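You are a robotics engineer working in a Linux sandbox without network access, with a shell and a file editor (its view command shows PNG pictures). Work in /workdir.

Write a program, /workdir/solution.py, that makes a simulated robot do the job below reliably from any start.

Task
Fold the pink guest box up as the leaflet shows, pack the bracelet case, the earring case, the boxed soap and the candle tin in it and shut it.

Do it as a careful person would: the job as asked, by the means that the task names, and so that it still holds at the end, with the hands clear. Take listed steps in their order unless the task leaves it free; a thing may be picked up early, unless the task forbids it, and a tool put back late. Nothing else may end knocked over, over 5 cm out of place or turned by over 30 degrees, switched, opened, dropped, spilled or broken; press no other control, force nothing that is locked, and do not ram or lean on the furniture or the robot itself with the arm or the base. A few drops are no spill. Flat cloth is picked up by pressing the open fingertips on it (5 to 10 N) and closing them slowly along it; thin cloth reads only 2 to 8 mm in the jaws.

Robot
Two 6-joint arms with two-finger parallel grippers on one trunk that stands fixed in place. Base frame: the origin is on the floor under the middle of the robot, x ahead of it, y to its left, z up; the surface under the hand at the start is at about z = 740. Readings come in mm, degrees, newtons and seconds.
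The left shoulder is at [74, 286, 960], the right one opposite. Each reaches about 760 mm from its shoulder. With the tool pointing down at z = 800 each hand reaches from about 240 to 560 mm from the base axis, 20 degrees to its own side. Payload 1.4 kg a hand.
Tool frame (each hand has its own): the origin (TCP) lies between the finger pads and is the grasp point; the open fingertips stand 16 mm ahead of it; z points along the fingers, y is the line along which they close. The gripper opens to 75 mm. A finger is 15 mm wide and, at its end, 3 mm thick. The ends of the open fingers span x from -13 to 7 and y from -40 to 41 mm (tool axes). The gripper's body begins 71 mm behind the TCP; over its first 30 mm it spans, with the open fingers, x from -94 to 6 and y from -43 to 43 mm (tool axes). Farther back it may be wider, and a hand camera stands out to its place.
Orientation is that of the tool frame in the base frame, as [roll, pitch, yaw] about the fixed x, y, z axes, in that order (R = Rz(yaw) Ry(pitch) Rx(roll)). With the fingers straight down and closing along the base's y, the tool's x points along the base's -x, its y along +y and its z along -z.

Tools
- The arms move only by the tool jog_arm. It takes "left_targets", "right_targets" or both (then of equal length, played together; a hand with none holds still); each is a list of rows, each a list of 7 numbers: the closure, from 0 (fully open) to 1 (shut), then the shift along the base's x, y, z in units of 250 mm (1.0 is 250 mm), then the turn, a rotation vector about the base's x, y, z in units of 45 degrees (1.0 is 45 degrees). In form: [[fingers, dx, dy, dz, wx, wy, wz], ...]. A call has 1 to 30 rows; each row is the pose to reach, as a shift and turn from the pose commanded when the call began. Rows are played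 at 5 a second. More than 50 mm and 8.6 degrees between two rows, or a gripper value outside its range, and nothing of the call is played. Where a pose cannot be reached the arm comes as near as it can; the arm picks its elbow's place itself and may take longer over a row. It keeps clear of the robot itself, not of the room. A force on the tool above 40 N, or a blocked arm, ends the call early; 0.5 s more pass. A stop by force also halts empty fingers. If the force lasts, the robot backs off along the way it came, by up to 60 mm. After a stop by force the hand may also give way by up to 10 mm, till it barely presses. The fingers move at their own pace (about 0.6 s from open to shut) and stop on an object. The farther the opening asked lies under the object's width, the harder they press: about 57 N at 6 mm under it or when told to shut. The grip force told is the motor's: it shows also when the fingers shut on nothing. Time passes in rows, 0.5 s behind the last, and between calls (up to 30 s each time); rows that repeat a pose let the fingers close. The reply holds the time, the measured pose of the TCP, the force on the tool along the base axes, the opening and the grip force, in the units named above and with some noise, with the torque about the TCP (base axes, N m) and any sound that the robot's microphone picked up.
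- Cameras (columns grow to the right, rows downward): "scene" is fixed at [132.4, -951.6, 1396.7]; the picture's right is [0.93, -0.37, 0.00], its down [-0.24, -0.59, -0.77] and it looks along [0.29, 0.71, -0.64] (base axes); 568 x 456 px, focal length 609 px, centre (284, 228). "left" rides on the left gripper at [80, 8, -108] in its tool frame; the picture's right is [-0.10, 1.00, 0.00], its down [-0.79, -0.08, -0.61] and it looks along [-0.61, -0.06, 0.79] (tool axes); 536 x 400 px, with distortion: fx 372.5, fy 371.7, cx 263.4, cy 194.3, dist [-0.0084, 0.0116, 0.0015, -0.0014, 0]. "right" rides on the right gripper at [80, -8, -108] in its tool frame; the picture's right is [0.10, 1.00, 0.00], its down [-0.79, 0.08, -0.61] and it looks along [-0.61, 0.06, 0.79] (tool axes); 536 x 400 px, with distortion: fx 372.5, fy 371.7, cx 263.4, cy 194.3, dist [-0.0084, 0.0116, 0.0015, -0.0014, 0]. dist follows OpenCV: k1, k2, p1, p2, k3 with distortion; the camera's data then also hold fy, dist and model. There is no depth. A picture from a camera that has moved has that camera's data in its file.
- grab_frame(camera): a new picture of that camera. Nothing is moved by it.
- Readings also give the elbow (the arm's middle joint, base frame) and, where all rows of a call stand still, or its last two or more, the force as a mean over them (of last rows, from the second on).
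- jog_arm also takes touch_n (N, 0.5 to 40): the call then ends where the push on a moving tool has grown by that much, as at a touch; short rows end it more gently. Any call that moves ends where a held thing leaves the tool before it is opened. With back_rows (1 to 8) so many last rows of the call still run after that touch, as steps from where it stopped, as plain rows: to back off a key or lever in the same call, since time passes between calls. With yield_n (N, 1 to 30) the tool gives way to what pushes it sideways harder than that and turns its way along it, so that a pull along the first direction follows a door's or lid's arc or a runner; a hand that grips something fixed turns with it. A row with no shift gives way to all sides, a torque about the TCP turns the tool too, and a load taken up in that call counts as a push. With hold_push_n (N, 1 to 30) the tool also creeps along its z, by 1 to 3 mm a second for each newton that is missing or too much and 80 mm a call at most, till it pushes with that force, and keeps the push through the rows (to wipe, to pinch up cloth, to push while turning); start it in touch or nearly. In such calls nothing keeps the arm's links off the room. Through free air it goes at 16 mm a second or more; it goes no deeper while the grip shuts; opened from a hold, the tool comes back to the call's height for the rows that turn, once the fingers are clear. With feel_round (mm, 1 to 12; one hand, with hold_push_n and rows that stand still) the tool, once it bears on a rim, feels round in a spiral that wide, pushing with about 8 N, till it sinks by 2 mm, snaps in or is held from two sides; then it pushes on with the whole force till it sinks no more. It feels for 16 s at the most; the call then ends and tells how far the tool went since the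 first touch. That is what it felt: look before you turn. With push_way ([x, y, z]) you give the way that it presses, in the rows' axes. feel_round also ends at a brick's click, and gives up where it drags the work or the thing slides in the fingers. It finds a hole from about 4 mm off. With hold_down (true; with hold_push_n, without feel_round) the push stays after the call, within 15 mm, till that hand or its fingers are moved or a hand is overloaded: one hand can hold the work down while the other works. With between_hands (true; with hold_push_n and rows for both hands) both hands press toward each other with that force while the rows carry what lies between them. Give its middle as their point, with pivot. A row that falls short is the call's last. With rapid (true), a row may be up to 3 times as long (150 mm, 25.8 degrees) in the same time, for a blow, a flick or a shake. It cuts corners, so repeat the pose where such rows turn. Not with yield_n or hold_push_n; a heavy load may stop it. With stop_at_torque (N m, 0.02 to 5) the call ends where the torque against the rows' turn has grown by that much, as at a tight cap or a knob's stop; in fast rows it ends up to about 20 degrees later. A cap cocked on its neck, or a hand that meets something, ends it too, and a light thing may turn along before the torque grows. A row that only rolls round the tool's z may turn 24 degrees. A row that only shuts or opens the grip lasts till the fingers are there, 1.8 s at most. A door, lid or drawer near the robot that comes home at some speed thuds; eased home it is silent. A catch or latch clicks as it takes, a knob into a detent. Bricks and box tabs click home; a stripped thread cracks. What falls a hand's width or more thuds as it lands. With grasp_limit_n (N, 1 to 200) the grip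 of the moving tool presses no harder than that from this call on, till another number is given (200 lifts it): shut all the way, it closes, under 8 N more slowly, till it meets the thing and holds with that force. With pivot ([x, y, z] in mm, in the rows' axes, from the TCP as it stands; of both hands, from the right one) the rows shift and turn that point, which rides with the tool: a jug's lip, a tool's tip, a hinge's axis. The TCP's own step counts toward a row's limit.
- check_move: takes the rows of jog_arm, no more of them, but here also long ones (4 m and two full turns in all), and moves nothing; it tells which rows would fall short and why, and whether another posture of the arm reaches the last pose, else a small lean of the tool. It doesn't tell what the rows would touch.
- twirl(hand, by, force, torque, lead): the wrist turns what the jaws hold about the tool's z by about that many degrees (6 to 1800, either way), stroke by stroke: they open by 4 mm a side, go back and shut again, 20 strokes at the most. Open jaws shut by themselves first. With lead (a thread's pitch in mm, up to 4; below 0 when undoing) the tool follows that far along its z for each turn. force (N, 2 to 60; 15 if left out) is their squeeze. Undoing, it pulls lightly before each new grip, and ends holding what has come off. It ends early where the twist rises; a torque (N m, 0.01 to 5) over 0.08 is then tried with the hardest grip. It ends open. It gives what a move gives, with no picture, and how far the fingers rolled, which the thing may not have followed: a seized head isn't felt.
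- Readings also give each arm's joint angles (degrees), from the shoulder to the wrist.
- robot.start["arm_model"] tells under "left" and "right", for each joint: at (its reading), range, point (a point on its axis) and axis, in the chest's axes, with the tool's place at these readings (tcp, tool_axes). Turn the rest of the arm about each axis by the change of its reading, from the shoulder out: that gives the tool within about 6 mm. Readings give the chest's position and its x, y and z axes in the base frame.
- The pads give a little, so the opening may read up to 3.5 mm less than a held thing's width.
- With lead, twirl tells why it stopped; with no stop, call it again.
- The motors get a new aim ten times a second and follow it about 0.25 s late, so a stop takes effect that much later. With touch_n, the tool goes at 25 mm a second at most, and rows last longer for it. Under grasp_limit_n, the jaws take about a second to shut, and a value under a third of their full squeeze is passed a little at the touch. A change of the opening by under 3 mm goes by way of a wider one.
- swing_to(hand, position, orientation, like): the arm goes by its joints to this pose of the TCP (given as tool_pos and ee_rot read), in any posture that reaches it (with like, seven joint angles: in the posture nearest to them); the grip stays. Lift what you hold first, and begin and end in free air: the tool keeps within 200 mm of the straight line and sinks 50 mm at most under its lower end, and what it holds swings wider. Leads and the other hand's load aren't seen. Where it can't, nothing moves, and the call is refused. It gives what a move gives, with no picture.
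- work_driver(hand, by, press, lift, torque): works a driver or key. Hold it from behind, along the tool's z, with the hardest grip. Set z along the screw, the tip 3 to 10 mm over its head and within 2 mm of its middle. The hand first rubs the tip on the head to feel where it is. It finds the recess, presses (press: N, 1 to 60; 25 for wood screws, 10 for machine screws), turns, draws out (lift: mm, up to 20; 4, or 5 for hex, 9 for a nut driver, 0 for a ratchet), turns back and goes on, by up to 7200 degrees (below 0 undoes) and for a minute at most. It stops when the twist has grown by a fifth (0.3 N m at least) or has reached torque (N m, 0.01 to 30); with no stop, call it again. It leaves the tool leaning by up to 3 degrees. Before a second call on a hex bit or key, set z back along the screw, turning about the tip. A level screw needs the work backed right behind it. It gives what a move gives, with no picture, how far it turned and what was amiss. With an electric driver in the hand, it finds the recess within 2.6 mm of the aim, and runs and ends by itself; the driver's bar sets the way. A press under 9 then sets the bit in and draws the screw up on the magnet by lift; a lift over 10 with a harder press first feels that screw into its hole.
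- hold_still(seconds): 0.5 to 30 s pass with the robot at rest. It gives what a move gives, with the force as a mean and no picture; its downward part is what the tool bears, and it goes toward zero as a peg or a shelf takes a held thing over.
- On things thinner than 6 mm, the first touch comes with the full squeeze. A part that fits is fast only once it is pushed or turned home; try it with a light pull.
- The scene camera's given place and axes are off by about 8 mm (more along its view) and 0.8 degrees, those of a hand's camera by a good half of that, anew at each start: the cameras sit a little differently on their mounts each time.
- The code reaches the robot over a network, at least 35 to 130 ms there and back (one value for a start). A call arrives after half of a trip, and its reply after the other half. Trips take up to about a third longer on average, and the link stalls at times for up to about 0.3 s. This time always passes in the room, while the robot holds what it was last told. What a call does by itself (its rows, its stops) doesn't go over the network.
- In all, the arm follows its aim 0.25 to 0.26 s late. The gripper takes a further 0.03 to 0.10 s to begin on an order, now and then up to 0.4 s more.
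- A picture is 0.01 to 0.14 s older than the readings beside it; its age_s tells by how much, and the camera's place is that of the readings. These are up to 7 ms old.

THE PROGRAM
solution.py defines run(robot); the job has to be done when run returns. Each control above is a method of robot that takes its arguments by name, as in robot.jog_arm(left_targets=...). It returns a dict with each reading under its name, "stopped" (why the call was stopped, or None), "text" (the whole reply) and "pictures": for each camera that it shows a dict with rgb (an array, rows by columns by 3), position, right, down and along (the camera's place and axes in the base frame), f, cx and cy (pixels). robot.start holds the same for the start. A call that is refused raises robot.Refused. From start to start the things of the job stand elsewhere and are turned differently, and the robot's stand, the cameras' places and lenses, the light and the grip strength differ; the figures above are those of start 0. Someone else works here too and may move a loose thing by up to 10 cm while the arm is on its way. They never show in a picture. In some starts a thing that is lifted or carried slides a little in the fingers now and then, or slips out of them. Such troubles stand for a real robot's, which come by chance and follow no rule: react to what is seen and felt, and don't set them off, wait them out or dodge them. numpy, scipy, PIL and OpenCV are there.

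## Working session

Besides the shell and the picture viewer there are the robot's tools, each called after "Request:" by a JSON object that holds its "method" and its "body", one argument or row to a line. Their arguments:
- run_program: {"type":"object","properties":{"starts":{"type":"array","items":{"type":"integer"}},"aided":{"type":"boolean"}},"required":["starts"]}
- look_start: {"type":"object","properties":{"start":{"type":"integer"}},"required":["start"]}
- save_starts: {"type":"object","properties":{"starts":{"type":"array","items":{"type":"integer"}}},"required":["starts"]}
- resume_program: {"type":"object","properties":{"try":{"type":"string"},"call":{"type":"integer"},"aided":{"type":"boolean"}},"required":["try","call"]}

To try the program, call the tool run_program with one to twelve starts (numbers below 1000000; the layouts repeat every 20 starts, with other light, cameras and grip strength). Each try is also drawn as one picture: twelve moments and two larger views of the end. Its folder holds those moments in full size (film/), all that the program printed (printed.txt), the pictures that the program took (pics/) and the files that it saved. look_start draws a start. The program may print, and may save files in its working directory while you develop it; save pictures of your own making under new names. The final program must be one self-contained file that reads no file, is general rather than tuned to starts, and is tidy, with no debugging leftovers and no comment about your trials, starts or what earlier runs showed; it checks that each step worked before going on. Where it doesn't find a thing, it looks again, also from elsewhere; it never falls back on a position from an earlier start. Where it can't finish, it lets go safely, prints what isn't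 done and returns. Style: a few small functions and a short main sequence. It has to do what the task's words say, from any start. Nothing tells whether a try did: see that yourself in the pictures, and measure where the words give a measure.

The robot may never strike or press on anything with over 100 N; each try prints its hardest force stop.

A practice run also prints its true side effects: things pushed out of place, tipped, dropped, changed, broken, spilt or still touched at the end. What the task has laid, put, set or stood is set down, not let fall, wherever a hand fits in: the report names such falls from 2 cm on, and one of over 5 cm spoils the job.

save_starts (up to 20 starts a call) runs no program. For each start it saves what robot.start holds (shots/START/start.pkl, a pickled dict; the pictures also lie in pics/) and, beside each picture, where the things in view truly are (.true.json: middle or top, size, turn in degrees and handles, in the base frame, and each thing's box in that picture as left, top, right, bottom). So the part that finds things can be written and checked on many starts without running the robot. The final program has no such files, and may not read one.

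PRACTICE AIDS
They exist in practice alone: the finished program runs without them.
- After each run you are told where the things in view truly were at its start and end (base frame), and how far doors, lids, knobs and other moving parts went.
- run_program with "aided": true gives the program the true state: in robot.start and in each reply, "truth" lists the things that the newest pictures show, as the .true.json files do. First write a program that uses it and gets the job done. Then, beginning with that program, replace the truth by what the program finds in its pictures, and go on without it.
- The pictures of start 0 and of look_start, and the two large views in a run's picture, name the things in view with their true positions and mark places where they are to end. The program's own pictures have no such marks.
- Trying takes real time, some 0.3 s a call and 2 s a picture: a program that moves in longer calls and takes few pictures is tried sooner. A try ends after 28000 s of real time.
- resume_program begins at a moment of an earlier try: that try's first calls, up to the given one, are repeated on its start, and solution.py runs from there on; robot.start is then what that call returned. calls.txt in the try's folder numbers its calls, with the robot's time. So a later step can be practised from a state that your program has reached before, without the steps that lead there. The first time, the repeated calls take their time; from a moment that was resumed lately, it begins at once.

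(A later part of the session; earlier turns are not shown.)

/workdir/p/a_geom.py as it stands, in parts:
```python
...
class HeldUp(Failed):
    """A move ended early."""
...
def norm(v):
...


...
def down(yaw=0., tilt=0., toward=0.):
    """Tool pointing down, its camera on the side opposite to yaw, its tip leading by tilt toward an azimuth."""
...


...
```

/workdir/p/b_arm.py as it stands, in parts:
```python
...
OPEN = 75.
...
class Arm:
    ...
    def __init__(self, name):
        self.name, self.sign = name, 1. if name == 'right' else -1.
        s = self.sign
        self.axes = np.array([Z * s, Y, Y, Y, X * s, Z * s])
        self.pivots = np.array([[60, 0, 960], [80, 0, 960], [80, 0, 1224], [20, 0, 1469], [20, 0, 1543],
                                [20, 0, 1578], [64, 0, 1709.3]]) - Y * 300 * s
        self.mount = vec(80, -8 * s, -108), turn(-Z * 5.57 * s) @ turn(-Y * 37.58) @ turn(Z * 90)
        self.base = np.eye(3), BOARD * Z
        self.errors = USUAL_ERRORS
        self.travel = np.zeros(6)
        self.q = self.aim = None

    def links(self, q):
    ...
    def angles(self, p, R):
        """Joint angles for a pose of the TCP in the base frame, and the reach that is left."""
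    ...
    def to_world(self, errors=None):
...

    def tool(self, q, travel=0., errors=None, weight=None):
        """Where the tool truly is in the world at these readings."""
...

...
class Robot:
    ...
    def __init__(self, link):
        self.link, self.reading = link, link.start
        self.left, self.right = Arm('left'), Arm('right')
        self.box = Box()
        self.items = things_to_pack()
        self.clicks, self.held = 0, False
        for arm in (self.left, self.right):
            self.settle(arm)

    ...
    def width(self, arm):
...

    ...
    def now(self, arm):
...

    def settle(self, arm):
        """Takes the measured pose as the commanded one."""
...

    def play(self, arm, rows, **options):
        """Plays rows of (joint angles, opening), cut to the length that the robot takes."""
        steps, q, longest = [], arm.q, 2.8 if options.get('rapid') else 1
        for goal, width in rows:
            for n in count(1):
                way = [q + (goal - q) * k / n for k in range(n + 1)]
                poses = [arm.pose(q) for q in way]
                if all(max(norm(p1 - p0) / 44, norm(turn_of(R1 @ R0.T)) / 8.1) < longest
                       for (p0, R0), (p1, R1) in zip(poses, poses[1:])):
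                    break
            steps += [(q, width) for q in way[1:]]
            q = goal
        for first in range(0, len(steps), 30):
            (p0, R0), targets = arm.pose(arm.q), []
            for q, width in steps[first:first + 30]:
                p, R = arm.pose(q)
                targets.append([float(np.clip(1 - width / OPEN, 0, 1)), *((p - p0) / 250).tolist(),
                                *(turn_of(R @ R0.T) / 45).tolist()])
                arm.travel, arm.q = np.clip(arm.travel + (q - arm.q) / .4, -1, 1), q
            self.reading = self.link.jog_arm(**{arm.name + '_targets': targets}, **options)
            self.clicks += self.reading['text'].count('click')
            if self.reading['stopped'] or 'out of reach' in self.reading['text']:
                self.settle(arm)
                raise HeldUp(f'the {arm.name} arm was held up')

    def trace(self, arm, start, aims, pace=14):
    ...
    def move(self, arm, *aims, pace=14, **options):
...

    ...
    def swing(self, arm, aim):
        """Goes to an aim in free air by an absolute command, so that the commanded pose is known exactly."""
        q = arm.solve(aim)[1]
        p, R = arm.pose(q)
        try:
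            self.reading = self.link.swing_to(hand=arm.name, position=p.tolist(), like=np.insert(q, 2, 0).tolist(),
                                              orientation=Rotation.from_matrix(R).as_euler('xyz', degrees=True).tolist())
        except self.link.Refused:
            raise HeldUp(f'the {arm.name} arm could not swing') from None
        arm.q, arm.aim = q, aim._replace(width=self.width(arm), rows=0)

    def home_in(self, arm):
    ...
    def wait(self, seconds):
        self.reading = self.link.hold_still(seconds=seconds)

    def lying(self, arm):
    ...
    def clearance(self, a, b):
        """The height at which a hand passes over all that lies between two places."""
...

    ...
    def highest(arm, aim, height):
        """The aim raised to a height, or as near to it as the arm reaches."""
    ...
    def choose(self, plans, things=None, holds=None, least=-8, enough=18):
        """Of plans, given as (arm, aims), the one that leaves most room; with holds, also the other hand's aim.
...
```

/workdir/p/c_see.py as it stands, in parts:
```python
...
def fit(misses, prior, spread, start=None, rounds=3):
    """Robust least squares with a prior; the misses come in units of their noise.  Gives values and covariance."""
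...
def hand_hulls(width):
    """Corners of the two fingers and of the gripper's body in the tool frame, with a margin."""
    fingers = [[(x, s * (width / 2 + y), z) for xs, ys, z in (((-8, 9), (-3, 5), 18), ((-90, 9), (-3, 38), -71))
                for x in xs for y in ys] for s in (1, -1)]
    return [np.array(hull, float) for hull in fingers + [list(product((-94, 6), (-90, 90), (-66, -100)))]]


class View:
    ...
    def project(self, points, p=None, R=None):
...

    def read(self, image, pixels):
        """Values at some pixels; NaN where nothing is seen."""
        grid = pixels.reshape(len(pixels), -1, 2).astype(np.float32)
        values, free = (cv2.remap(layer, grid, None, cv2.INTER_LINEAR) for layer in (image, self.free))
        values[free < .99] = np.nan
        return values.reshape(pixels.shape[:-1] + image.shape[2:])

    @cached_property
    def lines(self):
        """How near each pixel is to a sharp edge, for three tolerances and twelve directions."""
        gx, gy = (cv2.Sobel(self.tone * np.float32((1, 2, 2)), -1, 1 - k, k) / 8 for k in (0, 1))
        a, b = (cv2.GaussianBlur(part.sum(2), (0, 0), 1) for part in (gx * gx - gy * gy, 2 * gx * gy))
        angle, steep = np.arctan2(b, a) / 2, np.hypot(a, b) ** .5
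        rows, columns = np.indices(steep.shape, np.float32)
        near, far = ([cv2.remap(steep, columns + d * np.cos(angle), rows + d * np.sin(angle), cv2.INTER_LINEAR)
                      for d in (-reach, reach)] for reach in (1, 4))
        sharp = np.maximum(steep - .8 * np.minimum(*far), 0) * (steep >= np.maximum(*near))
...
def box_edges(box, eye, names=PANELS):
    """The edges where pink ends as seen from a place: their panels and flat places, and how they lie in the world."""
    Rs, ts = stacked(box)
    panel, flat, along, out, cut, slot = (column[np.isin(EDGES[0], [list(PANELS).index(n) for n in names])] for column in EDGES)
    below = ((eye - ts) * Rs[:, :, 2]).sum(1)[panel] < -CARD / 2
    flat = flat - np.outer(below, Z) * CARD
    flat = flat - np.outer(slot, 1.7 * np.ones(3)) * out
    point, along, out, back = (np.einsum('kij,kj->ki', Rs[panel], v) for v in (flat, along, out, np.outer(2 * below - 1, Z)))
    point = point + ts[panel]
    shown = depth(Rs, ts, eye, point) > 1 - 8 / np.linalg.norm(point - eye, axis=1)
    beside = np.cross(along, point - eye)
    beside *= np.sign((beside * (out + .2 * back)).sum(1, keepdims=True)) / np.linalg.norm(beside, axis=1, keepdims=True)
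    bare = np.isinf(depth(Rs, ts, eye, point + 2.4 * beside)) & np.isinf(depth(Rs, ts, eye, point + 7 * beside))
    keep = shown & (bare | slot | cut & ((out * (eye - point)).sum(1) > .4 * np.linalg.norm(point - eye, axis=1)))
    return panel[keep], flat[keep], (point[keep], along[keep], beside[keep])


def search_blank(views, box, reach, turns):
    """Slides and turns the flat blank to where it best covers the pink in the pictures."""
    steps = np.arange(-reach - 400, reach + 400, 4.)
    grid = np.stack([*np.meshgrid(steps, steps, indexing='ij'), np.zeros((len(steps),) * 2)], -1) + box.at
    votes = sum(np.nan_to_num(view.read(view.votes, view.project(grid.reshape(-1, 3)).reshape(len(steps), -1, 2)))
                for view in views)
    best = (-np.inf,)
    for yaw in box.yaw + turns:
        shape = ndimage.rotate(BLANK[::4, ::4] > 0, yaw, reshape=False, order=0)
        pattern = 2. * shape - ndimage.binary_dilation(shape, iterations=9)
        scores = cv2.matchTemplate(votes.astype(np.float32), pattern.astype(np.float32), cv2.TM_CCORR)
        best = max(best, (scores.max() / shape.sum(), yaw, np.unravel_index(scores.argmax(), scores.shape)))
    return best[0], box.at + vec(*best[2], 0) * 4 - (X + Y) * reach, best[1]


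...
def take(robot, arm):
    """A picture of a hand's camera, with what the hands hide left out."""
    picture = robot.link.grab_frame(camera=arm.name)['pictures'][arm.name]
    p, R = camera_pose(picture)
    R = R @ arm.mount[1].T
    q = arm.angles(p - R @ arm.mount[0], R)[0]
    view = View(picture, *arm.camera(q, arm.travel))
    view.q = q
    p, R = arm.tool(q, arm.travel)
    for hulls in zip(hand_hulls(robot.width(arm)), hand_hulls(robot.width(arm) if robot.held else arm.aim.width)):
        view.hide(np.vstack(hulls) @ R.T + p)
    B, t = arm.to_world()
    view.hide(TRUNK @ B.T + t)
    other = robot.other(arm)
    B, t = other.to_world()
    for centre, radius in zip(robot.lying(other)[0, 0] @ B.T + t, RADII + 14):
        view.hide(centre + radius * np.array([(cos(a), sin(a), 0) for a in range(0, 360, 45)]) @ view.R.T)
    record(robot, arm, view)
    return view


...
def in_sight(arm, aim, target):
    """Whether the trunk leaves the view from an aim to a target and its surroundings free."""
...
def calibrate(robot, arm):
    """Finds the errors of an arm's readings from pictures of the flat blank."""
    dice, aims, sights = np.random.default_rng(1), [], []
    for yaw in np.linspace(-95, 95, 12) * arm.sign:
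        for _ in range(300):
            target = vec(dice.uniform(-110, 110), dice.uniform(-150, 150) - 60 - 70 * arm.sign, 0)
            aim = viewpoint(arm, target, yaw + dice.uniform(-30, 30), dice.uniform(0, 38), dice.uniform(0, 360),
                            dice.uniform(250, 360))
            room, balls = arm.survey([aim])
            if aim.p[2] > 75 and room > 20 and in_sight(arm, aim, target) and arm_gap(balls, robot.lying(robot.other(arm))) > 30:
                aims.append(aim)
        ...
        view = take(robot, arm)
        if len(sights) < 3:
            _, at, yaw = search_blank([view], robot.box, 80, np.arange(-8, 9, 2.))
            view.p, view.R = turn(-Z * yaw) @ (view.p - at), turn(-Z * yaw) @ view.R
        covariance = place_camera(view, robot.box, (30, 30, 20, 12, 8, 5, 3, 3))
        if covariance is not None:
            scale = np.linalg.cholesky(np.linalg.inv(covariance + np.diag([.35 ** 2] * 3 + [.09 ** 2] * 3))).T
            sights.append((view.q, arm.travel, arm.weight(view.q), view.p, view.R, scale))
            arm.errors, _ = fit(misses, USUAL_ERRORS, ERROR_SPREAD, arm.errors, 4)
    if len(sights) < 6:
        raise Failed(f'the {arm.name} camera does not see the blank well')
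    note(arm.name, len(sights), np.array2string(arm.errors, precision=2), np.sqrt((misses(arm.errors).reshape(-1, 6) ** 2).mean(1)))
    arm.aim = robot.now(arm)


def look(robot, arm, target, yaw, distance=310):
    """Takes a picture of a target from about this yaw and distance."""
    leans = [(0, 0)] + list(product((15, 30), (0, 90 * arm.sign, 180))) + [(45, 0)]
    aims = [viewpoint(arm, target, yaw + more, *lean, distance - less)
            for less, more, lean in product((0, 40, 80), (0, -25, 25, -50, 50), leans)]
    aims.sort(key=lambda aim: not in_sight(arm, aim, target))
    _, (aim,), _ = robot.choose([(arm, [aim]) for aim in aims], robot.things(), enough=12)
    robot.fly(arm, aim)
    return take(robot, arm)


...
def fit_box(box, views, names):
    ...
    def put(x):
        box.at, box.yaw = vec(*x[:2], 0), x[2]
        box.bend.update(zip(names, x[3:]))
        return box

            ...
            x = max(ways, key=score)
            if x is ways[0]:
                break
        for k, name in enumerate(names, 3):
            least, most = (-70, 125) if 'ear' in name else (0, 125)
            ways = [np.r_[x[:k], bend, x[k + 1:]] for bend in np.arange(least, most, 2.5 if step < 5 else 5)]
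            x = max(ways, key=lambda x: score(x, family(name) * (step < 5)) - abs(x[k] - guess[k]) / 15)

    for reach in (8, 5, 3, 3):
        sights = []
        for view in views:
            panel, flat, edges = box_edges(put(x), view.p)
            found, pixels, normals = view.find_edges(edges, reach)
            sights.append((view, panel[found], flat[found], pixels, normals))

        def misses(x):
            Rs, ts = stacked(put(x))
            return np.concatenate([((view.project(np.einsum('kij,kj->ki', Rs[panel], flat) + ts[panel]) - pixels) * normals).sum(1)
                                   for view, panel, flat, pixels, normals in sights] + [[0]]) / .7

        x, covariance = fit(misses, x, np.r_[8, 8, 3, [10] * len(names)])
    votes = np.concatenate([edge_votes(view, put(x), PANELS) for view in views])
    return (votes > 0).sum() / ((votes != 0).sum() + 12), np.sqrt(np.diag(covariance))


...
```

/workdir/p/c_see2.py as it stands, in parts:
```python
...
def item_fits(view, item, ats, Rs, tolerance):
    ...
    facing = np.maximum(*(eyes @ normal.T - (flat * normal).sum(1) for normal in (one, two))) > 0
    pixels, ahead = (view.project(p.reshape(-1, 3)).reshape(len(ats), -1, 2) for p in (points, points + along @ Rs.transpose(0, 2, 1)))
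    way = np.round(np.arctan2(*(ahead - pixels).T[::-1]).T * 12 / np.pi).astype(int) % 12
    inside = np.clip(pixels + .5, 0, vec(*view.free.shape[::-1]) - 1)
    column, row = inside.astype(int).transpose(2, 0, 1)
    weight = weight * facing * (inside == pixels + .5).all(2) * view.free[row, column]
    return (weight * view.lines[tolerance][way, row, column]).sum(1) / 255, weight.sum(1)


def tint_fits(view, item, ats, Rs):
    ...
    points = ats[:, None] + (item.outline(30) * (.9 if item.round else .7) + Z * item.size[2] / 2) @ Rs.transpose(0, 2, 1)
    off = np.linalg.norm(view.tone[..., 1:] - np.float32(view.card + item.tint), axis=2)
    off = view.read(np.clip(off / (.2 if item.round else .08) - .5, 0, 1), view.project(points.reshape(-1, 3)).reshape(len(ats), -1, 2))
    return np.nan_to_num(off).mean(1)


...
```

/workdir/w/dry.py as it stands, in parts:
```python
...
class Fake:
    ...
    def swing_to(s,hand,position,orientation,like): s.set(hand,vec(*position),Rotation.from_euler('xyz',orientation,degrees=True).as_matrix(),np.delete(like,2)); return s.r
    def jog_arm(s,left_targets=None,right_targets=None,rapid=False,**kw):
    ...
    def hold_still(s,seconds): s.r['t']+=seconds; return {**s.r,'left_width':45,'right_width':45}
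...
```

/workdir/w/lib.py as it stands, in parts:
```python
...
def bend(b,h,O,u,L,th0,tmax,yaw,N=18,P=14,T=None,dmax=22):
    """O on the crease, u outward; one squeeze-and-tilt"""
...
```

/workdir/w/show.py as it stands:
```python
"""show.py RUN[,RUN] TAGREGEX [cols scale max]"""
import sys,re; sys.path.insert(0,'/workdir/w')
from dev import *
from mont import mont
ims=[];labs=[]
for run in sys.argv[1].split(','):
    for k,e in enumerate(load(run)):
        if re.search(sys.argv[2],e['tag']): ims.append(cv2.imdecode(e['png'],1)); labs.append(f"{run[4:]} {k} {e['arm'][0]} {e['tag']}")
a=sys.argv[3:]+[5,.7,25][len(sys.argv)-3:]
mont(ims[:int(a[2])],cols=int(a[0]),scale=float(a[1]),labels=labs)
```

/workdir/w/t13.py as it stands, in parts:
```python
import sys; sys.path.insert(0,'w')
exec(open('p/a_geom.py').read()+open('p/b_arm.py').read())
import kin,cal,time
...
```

```bash
cd /workdir; python3 - <<'E'
import re
s=open('p/c_see2.py').read()
s=s.replace('''    pixels, ahead = (view.project(p.reshape(-1, 3)).reshape(len(ats), -1, 2) for p in (points, points + along @ Rs.transpose(0, 2, 1)))
    way = np.round(np.arctan2(*(ahead - pixels).T[::-1]).T * 12 / np.pi).astype(int) % 12
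    inside = np.clip(pixels + .5, 0, vec(*view.free.shape[::-1]) - 1)
    column, row = inside.astype(int).transpose(2, 0, 1)
    weight = weight * facing * (inside == pixels + .5).all(2) * view.free[row, column]
''','''    pixels, ahead = view.project(points), view.project(points + along @ Rs.transpose(0, 2, 1))
    way = np.round(np.arctan2(*(ahead - pixels).T[::-1]).T * 12 / np.pi).astype(int) % 12
    row, column, seen = view.cells(pixels)
    weight = weight * facing * seen
''')
s=s.replace('''    off = np.linalg.norm(view.tone[..., 1:] - np.float32(view.card + item.tint), axis=2)
    off = view.read(np.clip(off / (.2 if item.round else .08) - .5, 0, 1), view.project(points.reshape(-1, 3)).reshape(len(ats), -1, 2))
    return np.nan_to_num(off).mean(1)
''','''    row, column, seen = view.cells(view.project(points))
    off = np.linalg.norm(view.tone[row, column, 1:] - view.card - item.tint, axis=2)
    return (np.clip(off / (.2 if item.round else .08) - .5, 0, 1) * seen).mean(1)
''')
open('p/c_see2.py','w').write(s)
s=open('p/c_see.py').read()
s=s.replace('''    @cached_property
    def lines''','''    def cells(self, pixels):
        """The rows and columns of some pixels, and whether something is seen there."""
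        inside = np.clip(pixels + .5, 0, vec(*self.free.shape[::-1]) - 1)
        column, row = inside.astype(int).transpose(2, 0, 1)
        return row, column, (inside == pixels + .5).all(2) * self.free[row, column]

    @cached_property
    def lines''')
s=s.replace("view.project(grid.reshape(-1, 3)).reshape(len(steps), -1, 2)","view.project(grid)")
open('p/c_see.py','w').write(s)
E
time python3 w/ti.py s 045_start{17,0,11,2,19,8}
```

```text
start17 brace 0.62 3.1 [np.float64(0.4)] [0.4 0.3 0.3] yaw -0.4 tilt 5/0 20.5s
start17 earri 0.47 1.8 [np.float64(0.41)] [-1.7 -0.6  1.7] yaw -0.4 tilt 2/0 2.5s
start17 boxed 0.63 2.8 [np.float64(0.38)] [-0.4 -2.7 -6. ] yaw -0.3 tilt 4/0 6.6s
start17 candl 0.59 1.5 [np.float64(0.13)] [-2.   1.   7.2] yaw -0.0 tilt 3/0 1.0s
start0 brace 0.75 2.2 [np.float64(0.43)] [ 0.8 -0.4 -1.3] yaw -1.1 tilt 2/0 7.6s
start0 earri 0.64 3.2 [np.float64(0.15)] [-0.2  1.2  1.9] yaw 0.5 tilt 2/0 2.2s
start0 boxed 0.70 3.5 [np.float64(0.31)] [-0.8 -0.6  1.5] yaw -0.2 tilt 2/0 6.8s
start0 candl 0.63 1.7 [np.float64(0.37)] [-1.3  0.9  0.3] yaw -0.0 tilt 2/0 1.0s
start11 brace 0.45 1.1 [np.float64(0.41)] [-1.7 -5.9 -1.1] yaw 5.9 tilt 15/20 6.7s
start11 earri 0.61 2.2 [np.float64(0.26)] [ 0.4 -1.2 -2.7] yaw 1.2 tilt 5/0 2.1s
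start11 boxed 0.64 3.1 [np.float64(0.36)] [-1.7 -0.9  0. ] yaw 0.5 tilt 15/16 4.6s
start11 candl 0.64 1.7 [np.float64(0.55)] [ 1.1 -1.7 -5.6] yaw 0.0 tilt 1/0 1.1s
start2 brace 0.74 2.8 [np.float64(0.31)] [-0.4 -0.2 -0.2] yaw 1.6 tilt 4/0 7.7s
start2 earri 0.45 1.4 [np.float64(0.3)] [-1.2 -1.   2.6] yaw 0.8 tilt 12/12 2.1s
start2 boxed 0.65 2.0 [np.float64(0.57)] [ 2.  -0.3 -2.2] yaw 0.9 tilt 1/0 6.6s
start2 candl 0.54 2.0 [np.float64(0.22)] [ 2.4 -0.5 -0.8] yaw 0.0 tilt 12/11 1.0s
start19 brace 0.68 3.6 [np.float64(0.2)] [ 2.6  1.2 -1.7] yaw 0.7 tilt 2/0 8.0s
start19 earri 0.60 2.5 [np.float64(0.4)] [ 2.9  0.2 -2.4] yaw 0.8 tilt 1/0 2.1s
start19 boxed 0.73 3.1 [np.float64(0.23)] [ 0.7  0.9 -1.3] yaw 0.2 tilt 1/0 5.8s
start19 candl 0.55 1.0 [np.float64(0.15)] [ 1.4 -0.1 -2.4] yaw -0.0 tilt 5/0 1.0s
start8 brace 0.66 2.9 [np.float64(0.41)] [-0.7 -0.2 -1.1] yaw 0.2 tilt 1/0 7.5s
start8 earri 0.59 2.6 [np.float64(0.36)] [-1.7 -1.8 -2.9] yaw -0.6 tilt 2/0 2.3s
start8 boxed 0.67 4.5 [np.float64(0.36)] [ 1.  -0.9 -1.5] yaw 0.2 tilt 14/13 6.1s
start8 candl 0.65 1.2 [np.float64(0.14)] [ 4.9  1.1 -7.4] yaw -0.0 tilt 2/0 1.0s
real	2m0.044s
user	1m51.431s
sys	0m24.747s
```

```bash
cd /workdir; python3 w/show.py 045_start11,045_start17,045_start2 survey 6 .6 18; cat w/mont.py
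```

```text
import sys,glob
from PIL import Image,ImageDraw
def mont(files,out='/workdir/w/a.png',cols=4,scale=1.0,labels=None):
    ims=[Image.open(f).convert('RGB') if isinstance(f,str) else Image.fromarray(f) for f in files]
    w=int(max(i.width for i in ims)*scale);h=int(max(i.height for i in ims)*scale)
    cols=min(cols,len(ims))
    W=Image.new('RGB',(w*cols,h*((len(ims)+cols-1)//cols)))
    for k,(i,f) in enumerate(zip(ims,files)):
        i=i.resize((int(i.width*scale),int(i.height*scale)),Image.LANCZOS)
        lab=labels[k] if labels else (f.split('/')[-1][:-4] if isinstance(f,str) else str(k))
        d=ImageDraw.Draw(i);d.rectangle((0,0,7*len(lab)+4,13),fill=(0,0,0));d.text((2,1),lab,fill=(255,255,0))
        W.paste(i,(w*(k%cols),h*(k//cols)))
    W.save(out)
if __name__=='__main__':
    mont(sys.argv[3:],cols=int(sys.argv[1]),scale=float(sys.argv[2]))
```

View /workdir/w/a.png

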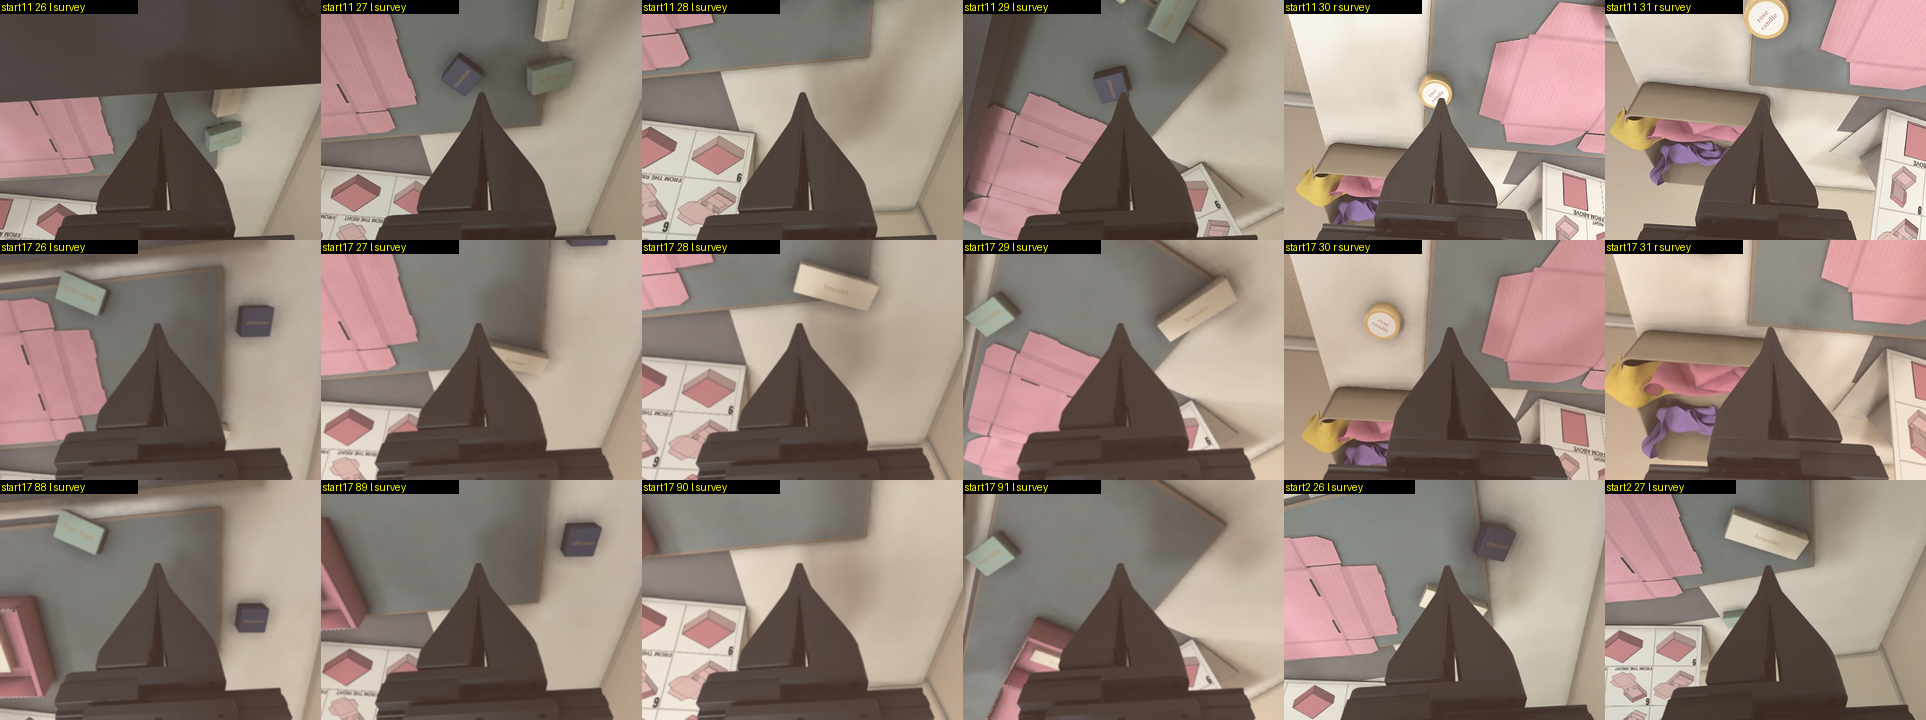

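```bash
cd /workdir; for s in 0 11 2 19 8; do echo "#### $s"; tail -n +9 runs/045_start$s/log.txt | grep -v '^[0-9]* see [a-z ,]*\[[^]]*\] -*[0-9]*   $' | cut -c1-150 | tail -n 26; done
```

```text
#### 0
   ! 362 ['stops so far: 1, the hardest at 40 N']
   ! 363 ['stops so far: 1, the hardest at 40 N']
   ! 365 ['stops so far: 1, the hardest at 40 N']
   ! 367 ['stops so far: 1, the hardest at 40 N']
   ! 368 ['stops so far: 1, the hardest at 40 N']
   ! 369 ['stops so far: 1, the hardest at 40 N']
   ! 370 ['stops so far: 1, the hardest at 40 N']
370 top [-26. 148.] -3   | r [ 11.4 -95.7  54. ] off [39.1  2.  41.9] w 75
   ! 371 ['stops so far: 1, the hardest at 40 N']
   ! 372 ['stops so far: 1, the hardest at 40 N']
   ! 373 ['stops so far: 1, the hardest at 40 N']
   ! 374 ['stops so far: 1, the hardest at 40 N']
   ! 376 ['stops so far: 1, the hardest at 40 N']
   ! 378 ['stops so far: 1, the hardest at 40 N']
   ! 379 ['stops so far: 1, the hardest at 40 N']
   ! 380 ['stops so far: 1, the hardest at 40 N']
   ! 381 ['stops so far: 1, the hardest at 40 N']
381 top [-26. 148.] -3   | r [ 10.6 -96.4  52.1] off [38.3  1.3 39.8] w 75
   ! 382 ['stops so far: 1, the hardest at 40 N']
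   ! 383 ['stops so far: 1, the hardest at 40 N']
   ! 384 ['stops so far: 1, the hardest at 40 N']
   ! 385 ['stops so far: 1, the hardest at 40 N']
   ! 387 ['stops so far: 1, the hardest at 40 N']
FAILED the far wing would not stay up ['run', 'job', 'fold_wings', 'fold_over']
388 end [-26. 148.] -3   
KEPT failed 388 732.9
#### 11
KEPT calibrated 59 78.2
    bracelet case [-69.8 423.4   7. ] 175 20 
    earring case [ 28.6 289.5  10. ] 135 0 
    boxed soap [ 45.1 421.2   8. ] 93 16 
    candle tin [  18.4 -444.4   10. ] 143 0 
76 held [0. 0.] -0  Sf=6 | r [ 80.7 -63.4   2. ] off [-17.6   2.6 -14.5] w 20
86 held [-1.  0.] -0  Sf=18 | r [ 82.1 -65.6   1.9] off [-15.7   0.6 -14.6] w 20
room right -1.15
96 top [-1.  0.] -0  Sf=144 Eff=-13 Ebf=-13 | r [ 6.1  6.5 21.6] off [-3.3 -3.5  3.4] w 75
bring [ 281.1 -166.7] [100.3  76.8   0. ]
in the way earring case
   home [ 0.3 -3.5  0. ] [ 0.3  0.2 -2. ]
109 at [-2.  0.] -0   | l [ 29.5 287.4   9.2] off [0.6 1.3 3.7] w 70
110 shut [-2.  0.] -0   | l [ 29.  287.8   7.9] off [0.1 1.8 2.4] w 44
    earring case [120. 342.  61.] -91 0 [ 0.1  4.2 -1. ]
   seat [ 0.9 -1.4 -2.1] [ 0.9  2.7 -1.1]
   home [0. 0. 0.] [-0.1 -0.6 -4. ]
114 down [-2.  0.] -0  Sf=87 | l [119.1 338.8   8.3] off [-1.8  1.5 -0.5] w 44
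124 see  [86. 72.] -2  Sf=85 
bring [368.2 -92.8] [11.9  4.5  0. ]
131 see  [87. 73.] -2  Sf=87 
bring [369.2 -91.8] [10.9  3.6  0. ]
FAILED the box could not be slid into reach ['run', 'job', 'fold_sides', 'bring']
138 end [87. 73.] -2   
KEPT failed 138 222.0
#### 2
right 12 [ -9.49 -18.16   1.66  -0.15  -0.26   0.94  -0.01  -0.02   0.14  -2.53  -1.35  -0.36   1.2    5.44  -0.62  -0.36  -0.28  -0.1    0.     0.04 
KEPT calibrated 59 84.6
    bracelet case [  7.2 320.5   8. ] 61 0 
    earring case [-105.2  386.8    7. ] -112 12 
    boxed soap [237.6 238.2  -1. ] 95 0 
    candle tin [  33.6 -520.     6. ] -69 11 
76 held [-1. -0.] 0  Sn=6 | l [-86.2  76.5  -0.3] off [ 12.    1.5 -16.7] w 0
86 held [-2.  1.] 0   | l [-93.8  75.8   1.7] off [  5.4   1.4 -14.8] w 7
96 held [-2.  1.] 0   | l [-106.9   78.    13.3] off [-5.6  2.9 -3.2] w 48
106 top [-1.  1.] 0  Efn=-31 | r [ -6.9 -65.5  21.5] off [ 4.1 -0.3  3.3] w 75
113 see near side [-1.  1.] 0  Sn=92 Efn=-41 Ebn=-41 
bring [462.6  13.9] [-44.3  -5.4  -0. ]
120 see  [-36.  -3.] 1  Sn=88 
bring [427.6  14.6] [-9.5 -1.2 -0. ]
bring [426.6  14.6] [-8.5 -1.  -0. ]
FAILED the box could not be slid into reach ['run', 'job', 'fold_sides', 'bring']
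134 end [-41.  -3.] 1   
KEPT failed 134 223.2
#### 19
right 12 [-28.21 -11.73   0.34  -0.16  -0.07  -0.2    0.    -0.47  -0.18  -1.87  -0.75   0.45  -4.8   -0.76   2.66  -0.16   0.08   0.03   0.     0.03 
KEPT calibrated 59 76.0
    bracelet case [130. 374.   8.] 0 0 
    earring case [142. 203.  10.] 93 0 
    boxed soap [-105.  268.    8.] 145 0 
    candle tin [  13. -432.   10.] -143 0 
76 held [-1.  0.] 0  Sn=11 | r [-85.3 -69.6   2.5] off [ 12.9  -3.6 -14. ] w 10
86 held [ 3. -1.] 0  Sn=45 | r [-103.3  -69.2   13.5] off [-5.1 -3.2 -2.9] w 49
91 see near side [ 3. -1.] 0  Sn=21 
96 top [ 3. -1.] 0  Sn=148 Efn=-29 Ebn=-29 | r [ -5.3 -68.6  22. ] off [ 2.  -1.6  3.8] w 75
103 see near side [ 4. -1.] 0  Sn=90 Efn=-35 Ebn=-33 
bring [508.2 -77.2] [-89.9  69.5  -0. ]
in the way boxed soap
   home [-0.9 -2.5  0. ] [ 0.3  0.  -2.9]
108 at [ 4. -1.] 0   | l [-104.5  267.7    7. ] off [1.4 2.1 3.5] w 75
109 shut [ 4. -1.] 0   | l [-104.8  267.9    6.2] off [1.1 2.4 2.7] w 65
   seat [-0.  -0.2 -1.8] [ 1.3 -0.4 -1.1]
   home [0. 0. 0.] [-0.5 -0.2 -2.7]
114 down [ 4. -1.] 0   | l [-105.4  382.4    6.2] off [-5.   1.1 -0.6] w 65
124 see  [-83.  67.] 0  Sn=89 
129 held [-80.  67.] 0   | r [-8.4 -5.5 -2.6] off [-23.6  -6.5 -19.1] w 0
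139 held [-77.  67.] -1  Sf=10 | r [-6.3 -5.6 -3.4] off [-24.6  -6.6 -19.8] w 0
   ! 148 ['stops so far: 1', 'stopped in row 3 (right hand): the arm was blocked (hand on something outside); the commanded pose is now the measured o
FAILED the right arm was held up ['run', 'job', 'fold_sides', 'fold_over', 'lift_edge', 'play']
148 end [-85.  66.] -1  Sf=22 
KEPT failed 148 238.8
#### 8
   home [-2.3 -1.   0. ] [ 0.1 -0.6 -0.5]
134 down [-11.   0.] 0   | r [  16.7 -499.2    0.7] off [ 0.1  2.8 -0.3] w 52
149 held [47.  0.] 0  Sn=8 Sf=89 | r [-34.4 -64.2  -0. ] off [ 15.6   1.8 -16.4] w 9
159 held [51.  0.] 0  Sn=41 | r [-54.8 -65.8  10.9] off [-4.3  0.2 -5.5] w 49
169 top [52.  0.] 0  Sn=148 Efn=-32 Ebn=-32 | r [ 46.5 -67.1  22.5] off [ 5.6 -1.4  4.3] w 75
176 see near side [52.  0.] 0  Sn=91 Efn=-37 Ebn=-35 
KEPT fold_sides 176 287.8
182 top [52.  0.] 0  Ebf=158 | r [122.9 -48.1  33.1] off [-0.6  0.4 -0.9] w 3
188 see far back ear [52.  0.] 0  Ebf=91 
191 top [52.  0.] 0  Sn=89 Ebn=157 | r [-17.8 -49.9  34.4] off [ 1.3 -0.8  0.4] w 2
197 see near back ear [52. -1.] 0  Ebn=90 
204 held [52.  1.] 0  Sf=85 T=2 | l [ 46.7 146.6   0.8] off [  3.4 -13.3 -15.8] w 0
214 held [52.  3.] 0  T=6 | l [ 45.5 150.1   0.8] off [  2.1 -11.7 -15.1] w 0
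224 held [52.  0.] 0  T=25 I=17 | l [ 43.1 167.2  16. ] off [-0.3  4.6  0.7] w 53
229 see inner [52.  0.] 0  T=8 I=3 
234 held [52. -3.] 0  T=28 I=19 | l [ 42.8 164.5  15.9] off [-0.6  4.4  1. ] w 52
239 see inner [52. -3.] 0  T=9 I=4 
244 held [52. -5.] 0  T=30 I=20 | l [ 43.  161.1  15.5] off [-0.3  4.4  1.1] w 52
249 see inner [52. -5.] 0  T=10 I=6 
254 held [52. -7.] 0  T=29 I=24 | l [ 43.3 159.7  15.5] off [0.1 5.4 1.4] w 51
259 see inner [52. -7.] 0  T=10 I=8 
room None -inf
room None -inf
FAILED the hands have no room ['run', 'job', 'fold_all_ears', 'fold_ears', 'choose']
259 end [52. -7.] 0   
KEPT failed 259 449.9
```

```bash
cd /workdir; grep -h -m2 'stopped in\|stopped' runs/045_start19/log.txt runs/045_start0/log.txt | cut -c1-500; grep -n -B6 -A8 -m1 'stops so far' runs/045_start0/log.txt | cut -c1-330; grep -rh 'stopped in' runs/*/log.txt runs/*/printed.txt | cut -c1-260 | sed 's/[0-9]\+/N/g' | sort | uniq -c | sort -rn | head
```

```text
   ! 148 ['stops so far: 1', 'stopped in row 3 (right hand): the arm was blocked (hand on something outside); the commanded pose is now the measured one']
   ! 338 ['stops so far: 1, the hardest at 40 N', 'stopped (right hand): the force on the tool passed its limit at 40 N (the readings are from after the stop); the commanded pose is now the measured one']
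74-308 held [-23. 143.] -2  Wf=7 | r [  27.8 -105.4   -2.9] off [-26.9  -1.1 -18.7] w 0
75-313 see far wing [-22. 143.] -2   
76-318 held [-22. 143.] -1  Wf=13 | r [  31.2 -105.9   -3.2] off [-24.4  -0.6 -19.1] w 0
77-323 see far wing [-22. 143.] -1   
78-328 held [-25. 145.] -3  Wf=23 | r [  39.5 -104.1   -3.5] off [-20.4  -0.2 -19.3] w 0
79-333 see far wing [-25. 145.] -3   
80:   ! 338 ['stops so far: 1, the hardest at 40 N', 'stopped (right hand): the force on the tool passed its limit at 40 N (the readings are from after the stop); the commanded pose is now the measured one']
81-338 held [-28. 149.] -5  Wf=30 | r [  50.2 -104.9   15. ] off [ 1.9 -0.2 -0.9] w 44
82-   ! 339 ['stops so far: 1, the hardest at 40 N']
83-   ! 340 ['stops so far: 1, the hardest at 40 N']
84-   ! 342 ['stops so far: 1, the hardest at 40 N']
85-343 see far wing [-26. 148.] -3  Wf=26 
86-   ! 344 ['stops so far: 1, the hardest at 40 N']
87-   ! 345 ['stops so far: 1, the hardest at 40 N']
88-   ! 346 ['stops so far: 1, the hardest at 40 N']
      1    ! N ['the right forearm leant on something, up to N N', 'stops so far: N', 'stopped in row N (right hand): the arm was blocked (forearm on the other arm); the commanded pose is now the measured one']
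      1    ! N ['stops so far: N, the hardest at N N', 'stopped in row N (right hand): the force on the tool passed its limit at N N (the readings are from after the stop); the commanded pose is now the measured one']
      1    ! N ['stops so far: N', 'stopped in row N (right hand): the arm was blocked (hand on something outside); the commanded pose is now the measured one']
```

```bash
cd /workdir; cp -r p /workdir/w/p_045; python3 - <<'E'
def sub(f,*pairs):
    s=open(f).read()
    for a,b in pairs:
        assert s.count(a)==1,(f,s.count(a),a)
        s=s.replace(a,b)
    open(f,'w').write(s)
sub('p/b_arm.py',
("self.clicks, self.held = 0, False","self.clicks, self.holder = 0, None"),
("        self.q = self.aim = None\n","        self.q = self.aim = self.card = None\n"),
('''    def play(self, arm''','''    def heed(self, reading):
        """Takes a reply in, and raises HeldUp if the robot was stopped."""
        self.reading = reading
        self.clicks += reading['text'].count('click')
        if reading['stopped']:
            for arm in (self.left, self.right):
                self.settle(arm)
            raise HeldUp(reading['stopped'])

    def play(self, arm'''),
('''            self.reading = self.link.jog_arm(**{arm.name + '_targets': targets}, **options)
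            self.clicks += self.reading['text'].count('click')
            if self.reading['stopped'] or 'out of reach' in self.reading['text']:
                self.settle(arm)
                raise HeldUp(f'the {arm.name} arm was held up')
''','''            self.heed(self.link.jog_arm(**{arm.name + '_targets': targets}, **options))
            if 'out of reach' in self.reading['text']:
                self.settle(arm)
                raise HeldUp(f'the {arm.name} arm fell short')
'''),
('''            self.reading = self.link.swing_to(hand=arm.name, position=p.tolist(), like=np.insert(q, 2, 0).tolist(),
                                              orientation=Rotation.from_matrix(R).as_euler('xyz', degrees=True).tolist())
''','''            self.heed(self.link.swing_to(hand=arm.name, position=p.tolist(), like=np.insert(q, 2, 0).tolist(),
                                         orientation=Rotation.from_matrix(R).as_euler('xyz', degrees=True).tolist()))
'''),
("aim._replace(width=self.width(arm), rows=0)\n","aim._replace(width=arm.aim.width, rows=0)\n"),
("        self.reading = self.link.hold_still(seconds=seconds)\n",'''        self.heed(self.link.hold_still(seconds=seconds))

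    def free(self):
        """Lets go of the box, lifts both hands clear and makes their commanded poses known again."""
        for arm in sorted((self.left, self.right), key=lambda arm: norm(arm.aim.force)):
            loose = arm.aim._replace(width=0. if arm is self.holder else min(OPEN, self.width(arm) + 14), force=NONE, rows=4)
            self.move(arm, loose, self.highest(arm, loose, self.clearance(loose.p, loose.p)))
            self.swing(arm, arm.aim)
'''),
('''        B, t = arm.to_world()
        return (self.box.at - t) @ B
''','''        handy = vec(380, -60 * arm.sign, 800)
        return handy + (self.box.at - arm.tool(arm.angles(handy, down())[0])[0]) @ arm.to_world()[0]
'''))
sub('p/c_see.py',
("hand_hulls(robot.width(arm) if robot.held else arm.aim.width)","hand_hulls(robot.width(arm) if arm is robot.holder else arm.aim.width)"),
("    view.q = q\n","    view.q, view.card = q, arm.card\n"),
("((-90, 9), (-3, 38), -71)","((-90, 9), (-3, 34), -71)"),
("> 1 - 8 / np.linalg.norm(point - eye, axis=1)","> 1 - 2.5 / np.linalg.norm(point - eye, axis=1)"),
("keep = shown & (bare | slot | cut &","keep = shown & (bare | slot & (box.bend['front'] < 45) | cut &"),
("dice, aims, sights = np.random.default_rng(1), [], []","dice, aims, sights, tints = np.random.default_rng(1), [], [], []"),
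("            arm.errors, _ = fit(misses","            tints.append(view.tone[view.votes * view.free > .9][::20, 1:])\n            arm.errors, _ = fit(misses"),
("    arm.aim = robot.now(arm)\n","    arm.aim, arm.card = robot.now(arm), np.median(np.vstack(tints), 0)\n"),
("    aims.sort(key=lambda aim: not in_sight(arm, aim, target))\n    _, (aim,), _ = robot.choose([(arm, [aim]) for aim in aims],",
 "    aims.sort(key=lambda aim: not in_sight(arm, aim, target))\n    _, (aim,), _ = robot.choose([(arm, [aim]) for aim in aims if aim.p[2] > 60],"),
('''        box.bend.update(zip(names, x[3:]))
''','''        box.bend.update(zip(names, x[3:]))
'''),
('''    for reach in (8, 5, 3, 3):
        sights = []''','''    spread = np.r_[8, 8, 3, [10] * len(names), [.7] * 2 * len(views)]
    x = np.r_[x, np.zeros(2 * len(views))]
    for reach in (8, 5, 3, 3):
        sights = []'''),
('''            return np.concatenate([((view.project(np.einsum('kij,kj->ki', Rs[panel], flat) + ts[panel]) - pixels) * normals).sum(1)
                                   for view, panel, flat, pixels, normals in sights] + [[0]]) / .7

        x, covariance = fit(misses, x, np.r_[8, 8, 3, [10] * len(names)])
''','''            return np.concatenate([((view.project(np.einsum('kij,kj->ki', Rs[panel], flat) + ts[panel]) + shift - pixels) * normals).sum(1)
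                                   for (view, panel, flat, pixels, normals), shift
                                   in zip(sights, x[len(guess):].reshape(-1, 2))] + [[0]]) / .7

        x, covariance = fit(misses, np.r_[x[:len(guess)], np.zeros(2 * len(views))], spread, x)
'''),
("np.sqrt(np.diag(covariance))\n","np.sqrt(np.diag(covariance))[:len(guess)]\n"))
E
python3 w/tb.py 045_start17 2>&1 | cut -c1-170
```

```text
32 q 0.86 d [0.2 1.9] 0.1 sd [0.24, 0.27, 0.03] Sf 10/10(0.7) Eff 0/nan(10.0) Ebf -1/0(0.7) 5.7s
34 q 0.85 d [0.4 1.6] 0.3 sd [0.25, 0.24, 0.03] Sf 21/20(1.1) Eff 0/nan(10.0) Ebf -0/0(1.0) 4.9s
36 q 0.88 d [0.9 1.2] 0.0 sd [0.25, 0.24, 0.03] Sf 92/nan(0.2) Eff 0/-37(10.0) Ebf -37/-37(0.2) 4.8s
38 q 0.86 d [1.2 0.7] -0.1 sd [0.23, 0.2, 0.03]  0.7s
40 q 0.65 d [1.2 0.2] 0.3 sd [0.24, 0.24, 0.04] Sn 5/nan(1.0) Efn -4/0(1.1) Ebn 2/0(10.0) 4.8s
42 q 0.68 d [-0.5 -0.1] -0.4 sd [0.35, 0.21, 0.04] Sn 21/nan(1.0) Efn -4/0(1.0) Ebn 12/0(10.0) 4.4s
44 q 0.69 d [ 0.2 -0.4] 0.1 sd [0.34, 0.24, 0.05] Sn 26/nan(0.8) Efn -2/0(0.8) Ebn 10/0(10.0) 5.0s
46 q 0.67 d [-1.6  0.7] 0.7 sd [0.29, 0.24, 0.03] Sn 92/91(0.2) Efn -34/-37(0.6) Ebn -37/-37(0.3) 6.0s
48 q 0.88 d [0.8 0.4] 0.6 sd [0.12, 0.27, 0.02] Ebf 90/90(0.3) 2.6s
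50 q 0.82 d [-1.6  0.8] 0.7 sd [0.13, 0.25, 0.02] Ebn 91/90(0.2) 2.0s
52 q 0.77 d [1.2 0.8] 0.3 sd [0.27, 0.29, 0.03] I 3/3(0.6) 1.7s
54 q 0.70 d [0.4 1.1] 0.3 sd [0.26, 0.32, 0.03] I 16/15(0.4) 1.9s
56 q 0.74 d [-0.  -0.1] 0.0 sd [0.27, 0.33, 0.03] I 24/22(0.3) 1.5s
58 q 0.80 d [-0.4 -1. ] -0.0 sd [0.2, 0.25, 0.03] Eff 79/79(0.3) 2.5s
60 q 0.83 d [ 0.7 -0.2] 0.2 sd [0.15, 0.23, 0.03] Efn 79/80(0.2) 1.7s
62 q 0.31 d [ 2.7 -1.5] 1.9 sd [0.36, 0.35, 0.07] F 89/90(0.6) 1.5s
64 q 0.77 d [3.7 0.4] -0.1 sd [0.33, 0.31, 0.03] Wf 9/nan(0.5) 1.4s
66 q 0.89 d [ 1.4 -0.9] 0.4 sd [0.31, 0.3, 0.04] Wf 21/22(1.0) 1.6s
68 q 0.67 d [-0.1  0.2] 0.2 sd [0.32, 0.34, 0.06] Wf 97/96(0.2) 1.6s
70 q 0.90 d [ 0.1 -0.2] -0.6 sd [0.29, 0.39, 0.03] Wn 2/5(0.9) 2.7s
72 q 0.83 d [-0.2 -1.1] -0.4 sd [0.3, 0.42, 0.03] Wn 25/21(2.9) 2.2s
74 q 0.88 d [0.3 0.3] 0.2 sd [0.29, 0.31, 0.04] Wn 97/96(0.2) 2.2s
76 q 0.73 d [ 0.4 -0.1] 0.3 sd [0.28, 0.35, 0.04] P 16/11(0.7) 1.6s
78 q 0.76 d [-0.2 -1.3] 0.3 sd [0.27, 0.35, 0.03] P 26/20(0.5) 1.9s
80 q 0.76 d [-0.7 -1.2] 0.3 sd [0.28, 0.31, 0.03] P 74/70(0.1) 2.1s
82 q 0.84 d [ 0.2 -1.1] -0.5 sd [0.26, 0.26, 0.03] B 29/29(0.3) L 2/-1(0.4) 3.3s
101 q 0.54 d [ 2.7 -1.5] 0.0 sd [0.32, 0.31, 0.04]  0.6s
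103 q 0.76 d [ 1.3 -8.9] 0.5 sd [0.21, 0.33, 0.07] B 96/88(0.1) L 84/94(0.2) 3.6s
```

```bash
cd /workdir; python3 w/tb.py 045_start17 62 101 103 2>&1 | cut -c1-170
```

```text
62 q 0.31 d [ 2.7 -1.5] 1.9 sd [0.36, 0.35, 0.07] F 89/90(0.6) 1.9s
101 q 0.54 d [ 2.7 -1.5] 0.0 sd [0.32, 0.31, 0.04]  0.6s
103 q 0.76 d [ 1.3 -8.9] 0.5 sd [0.21, 0.33, 0.07] B 96/88(0.1) L 84/94(0.2) 3.1s
```

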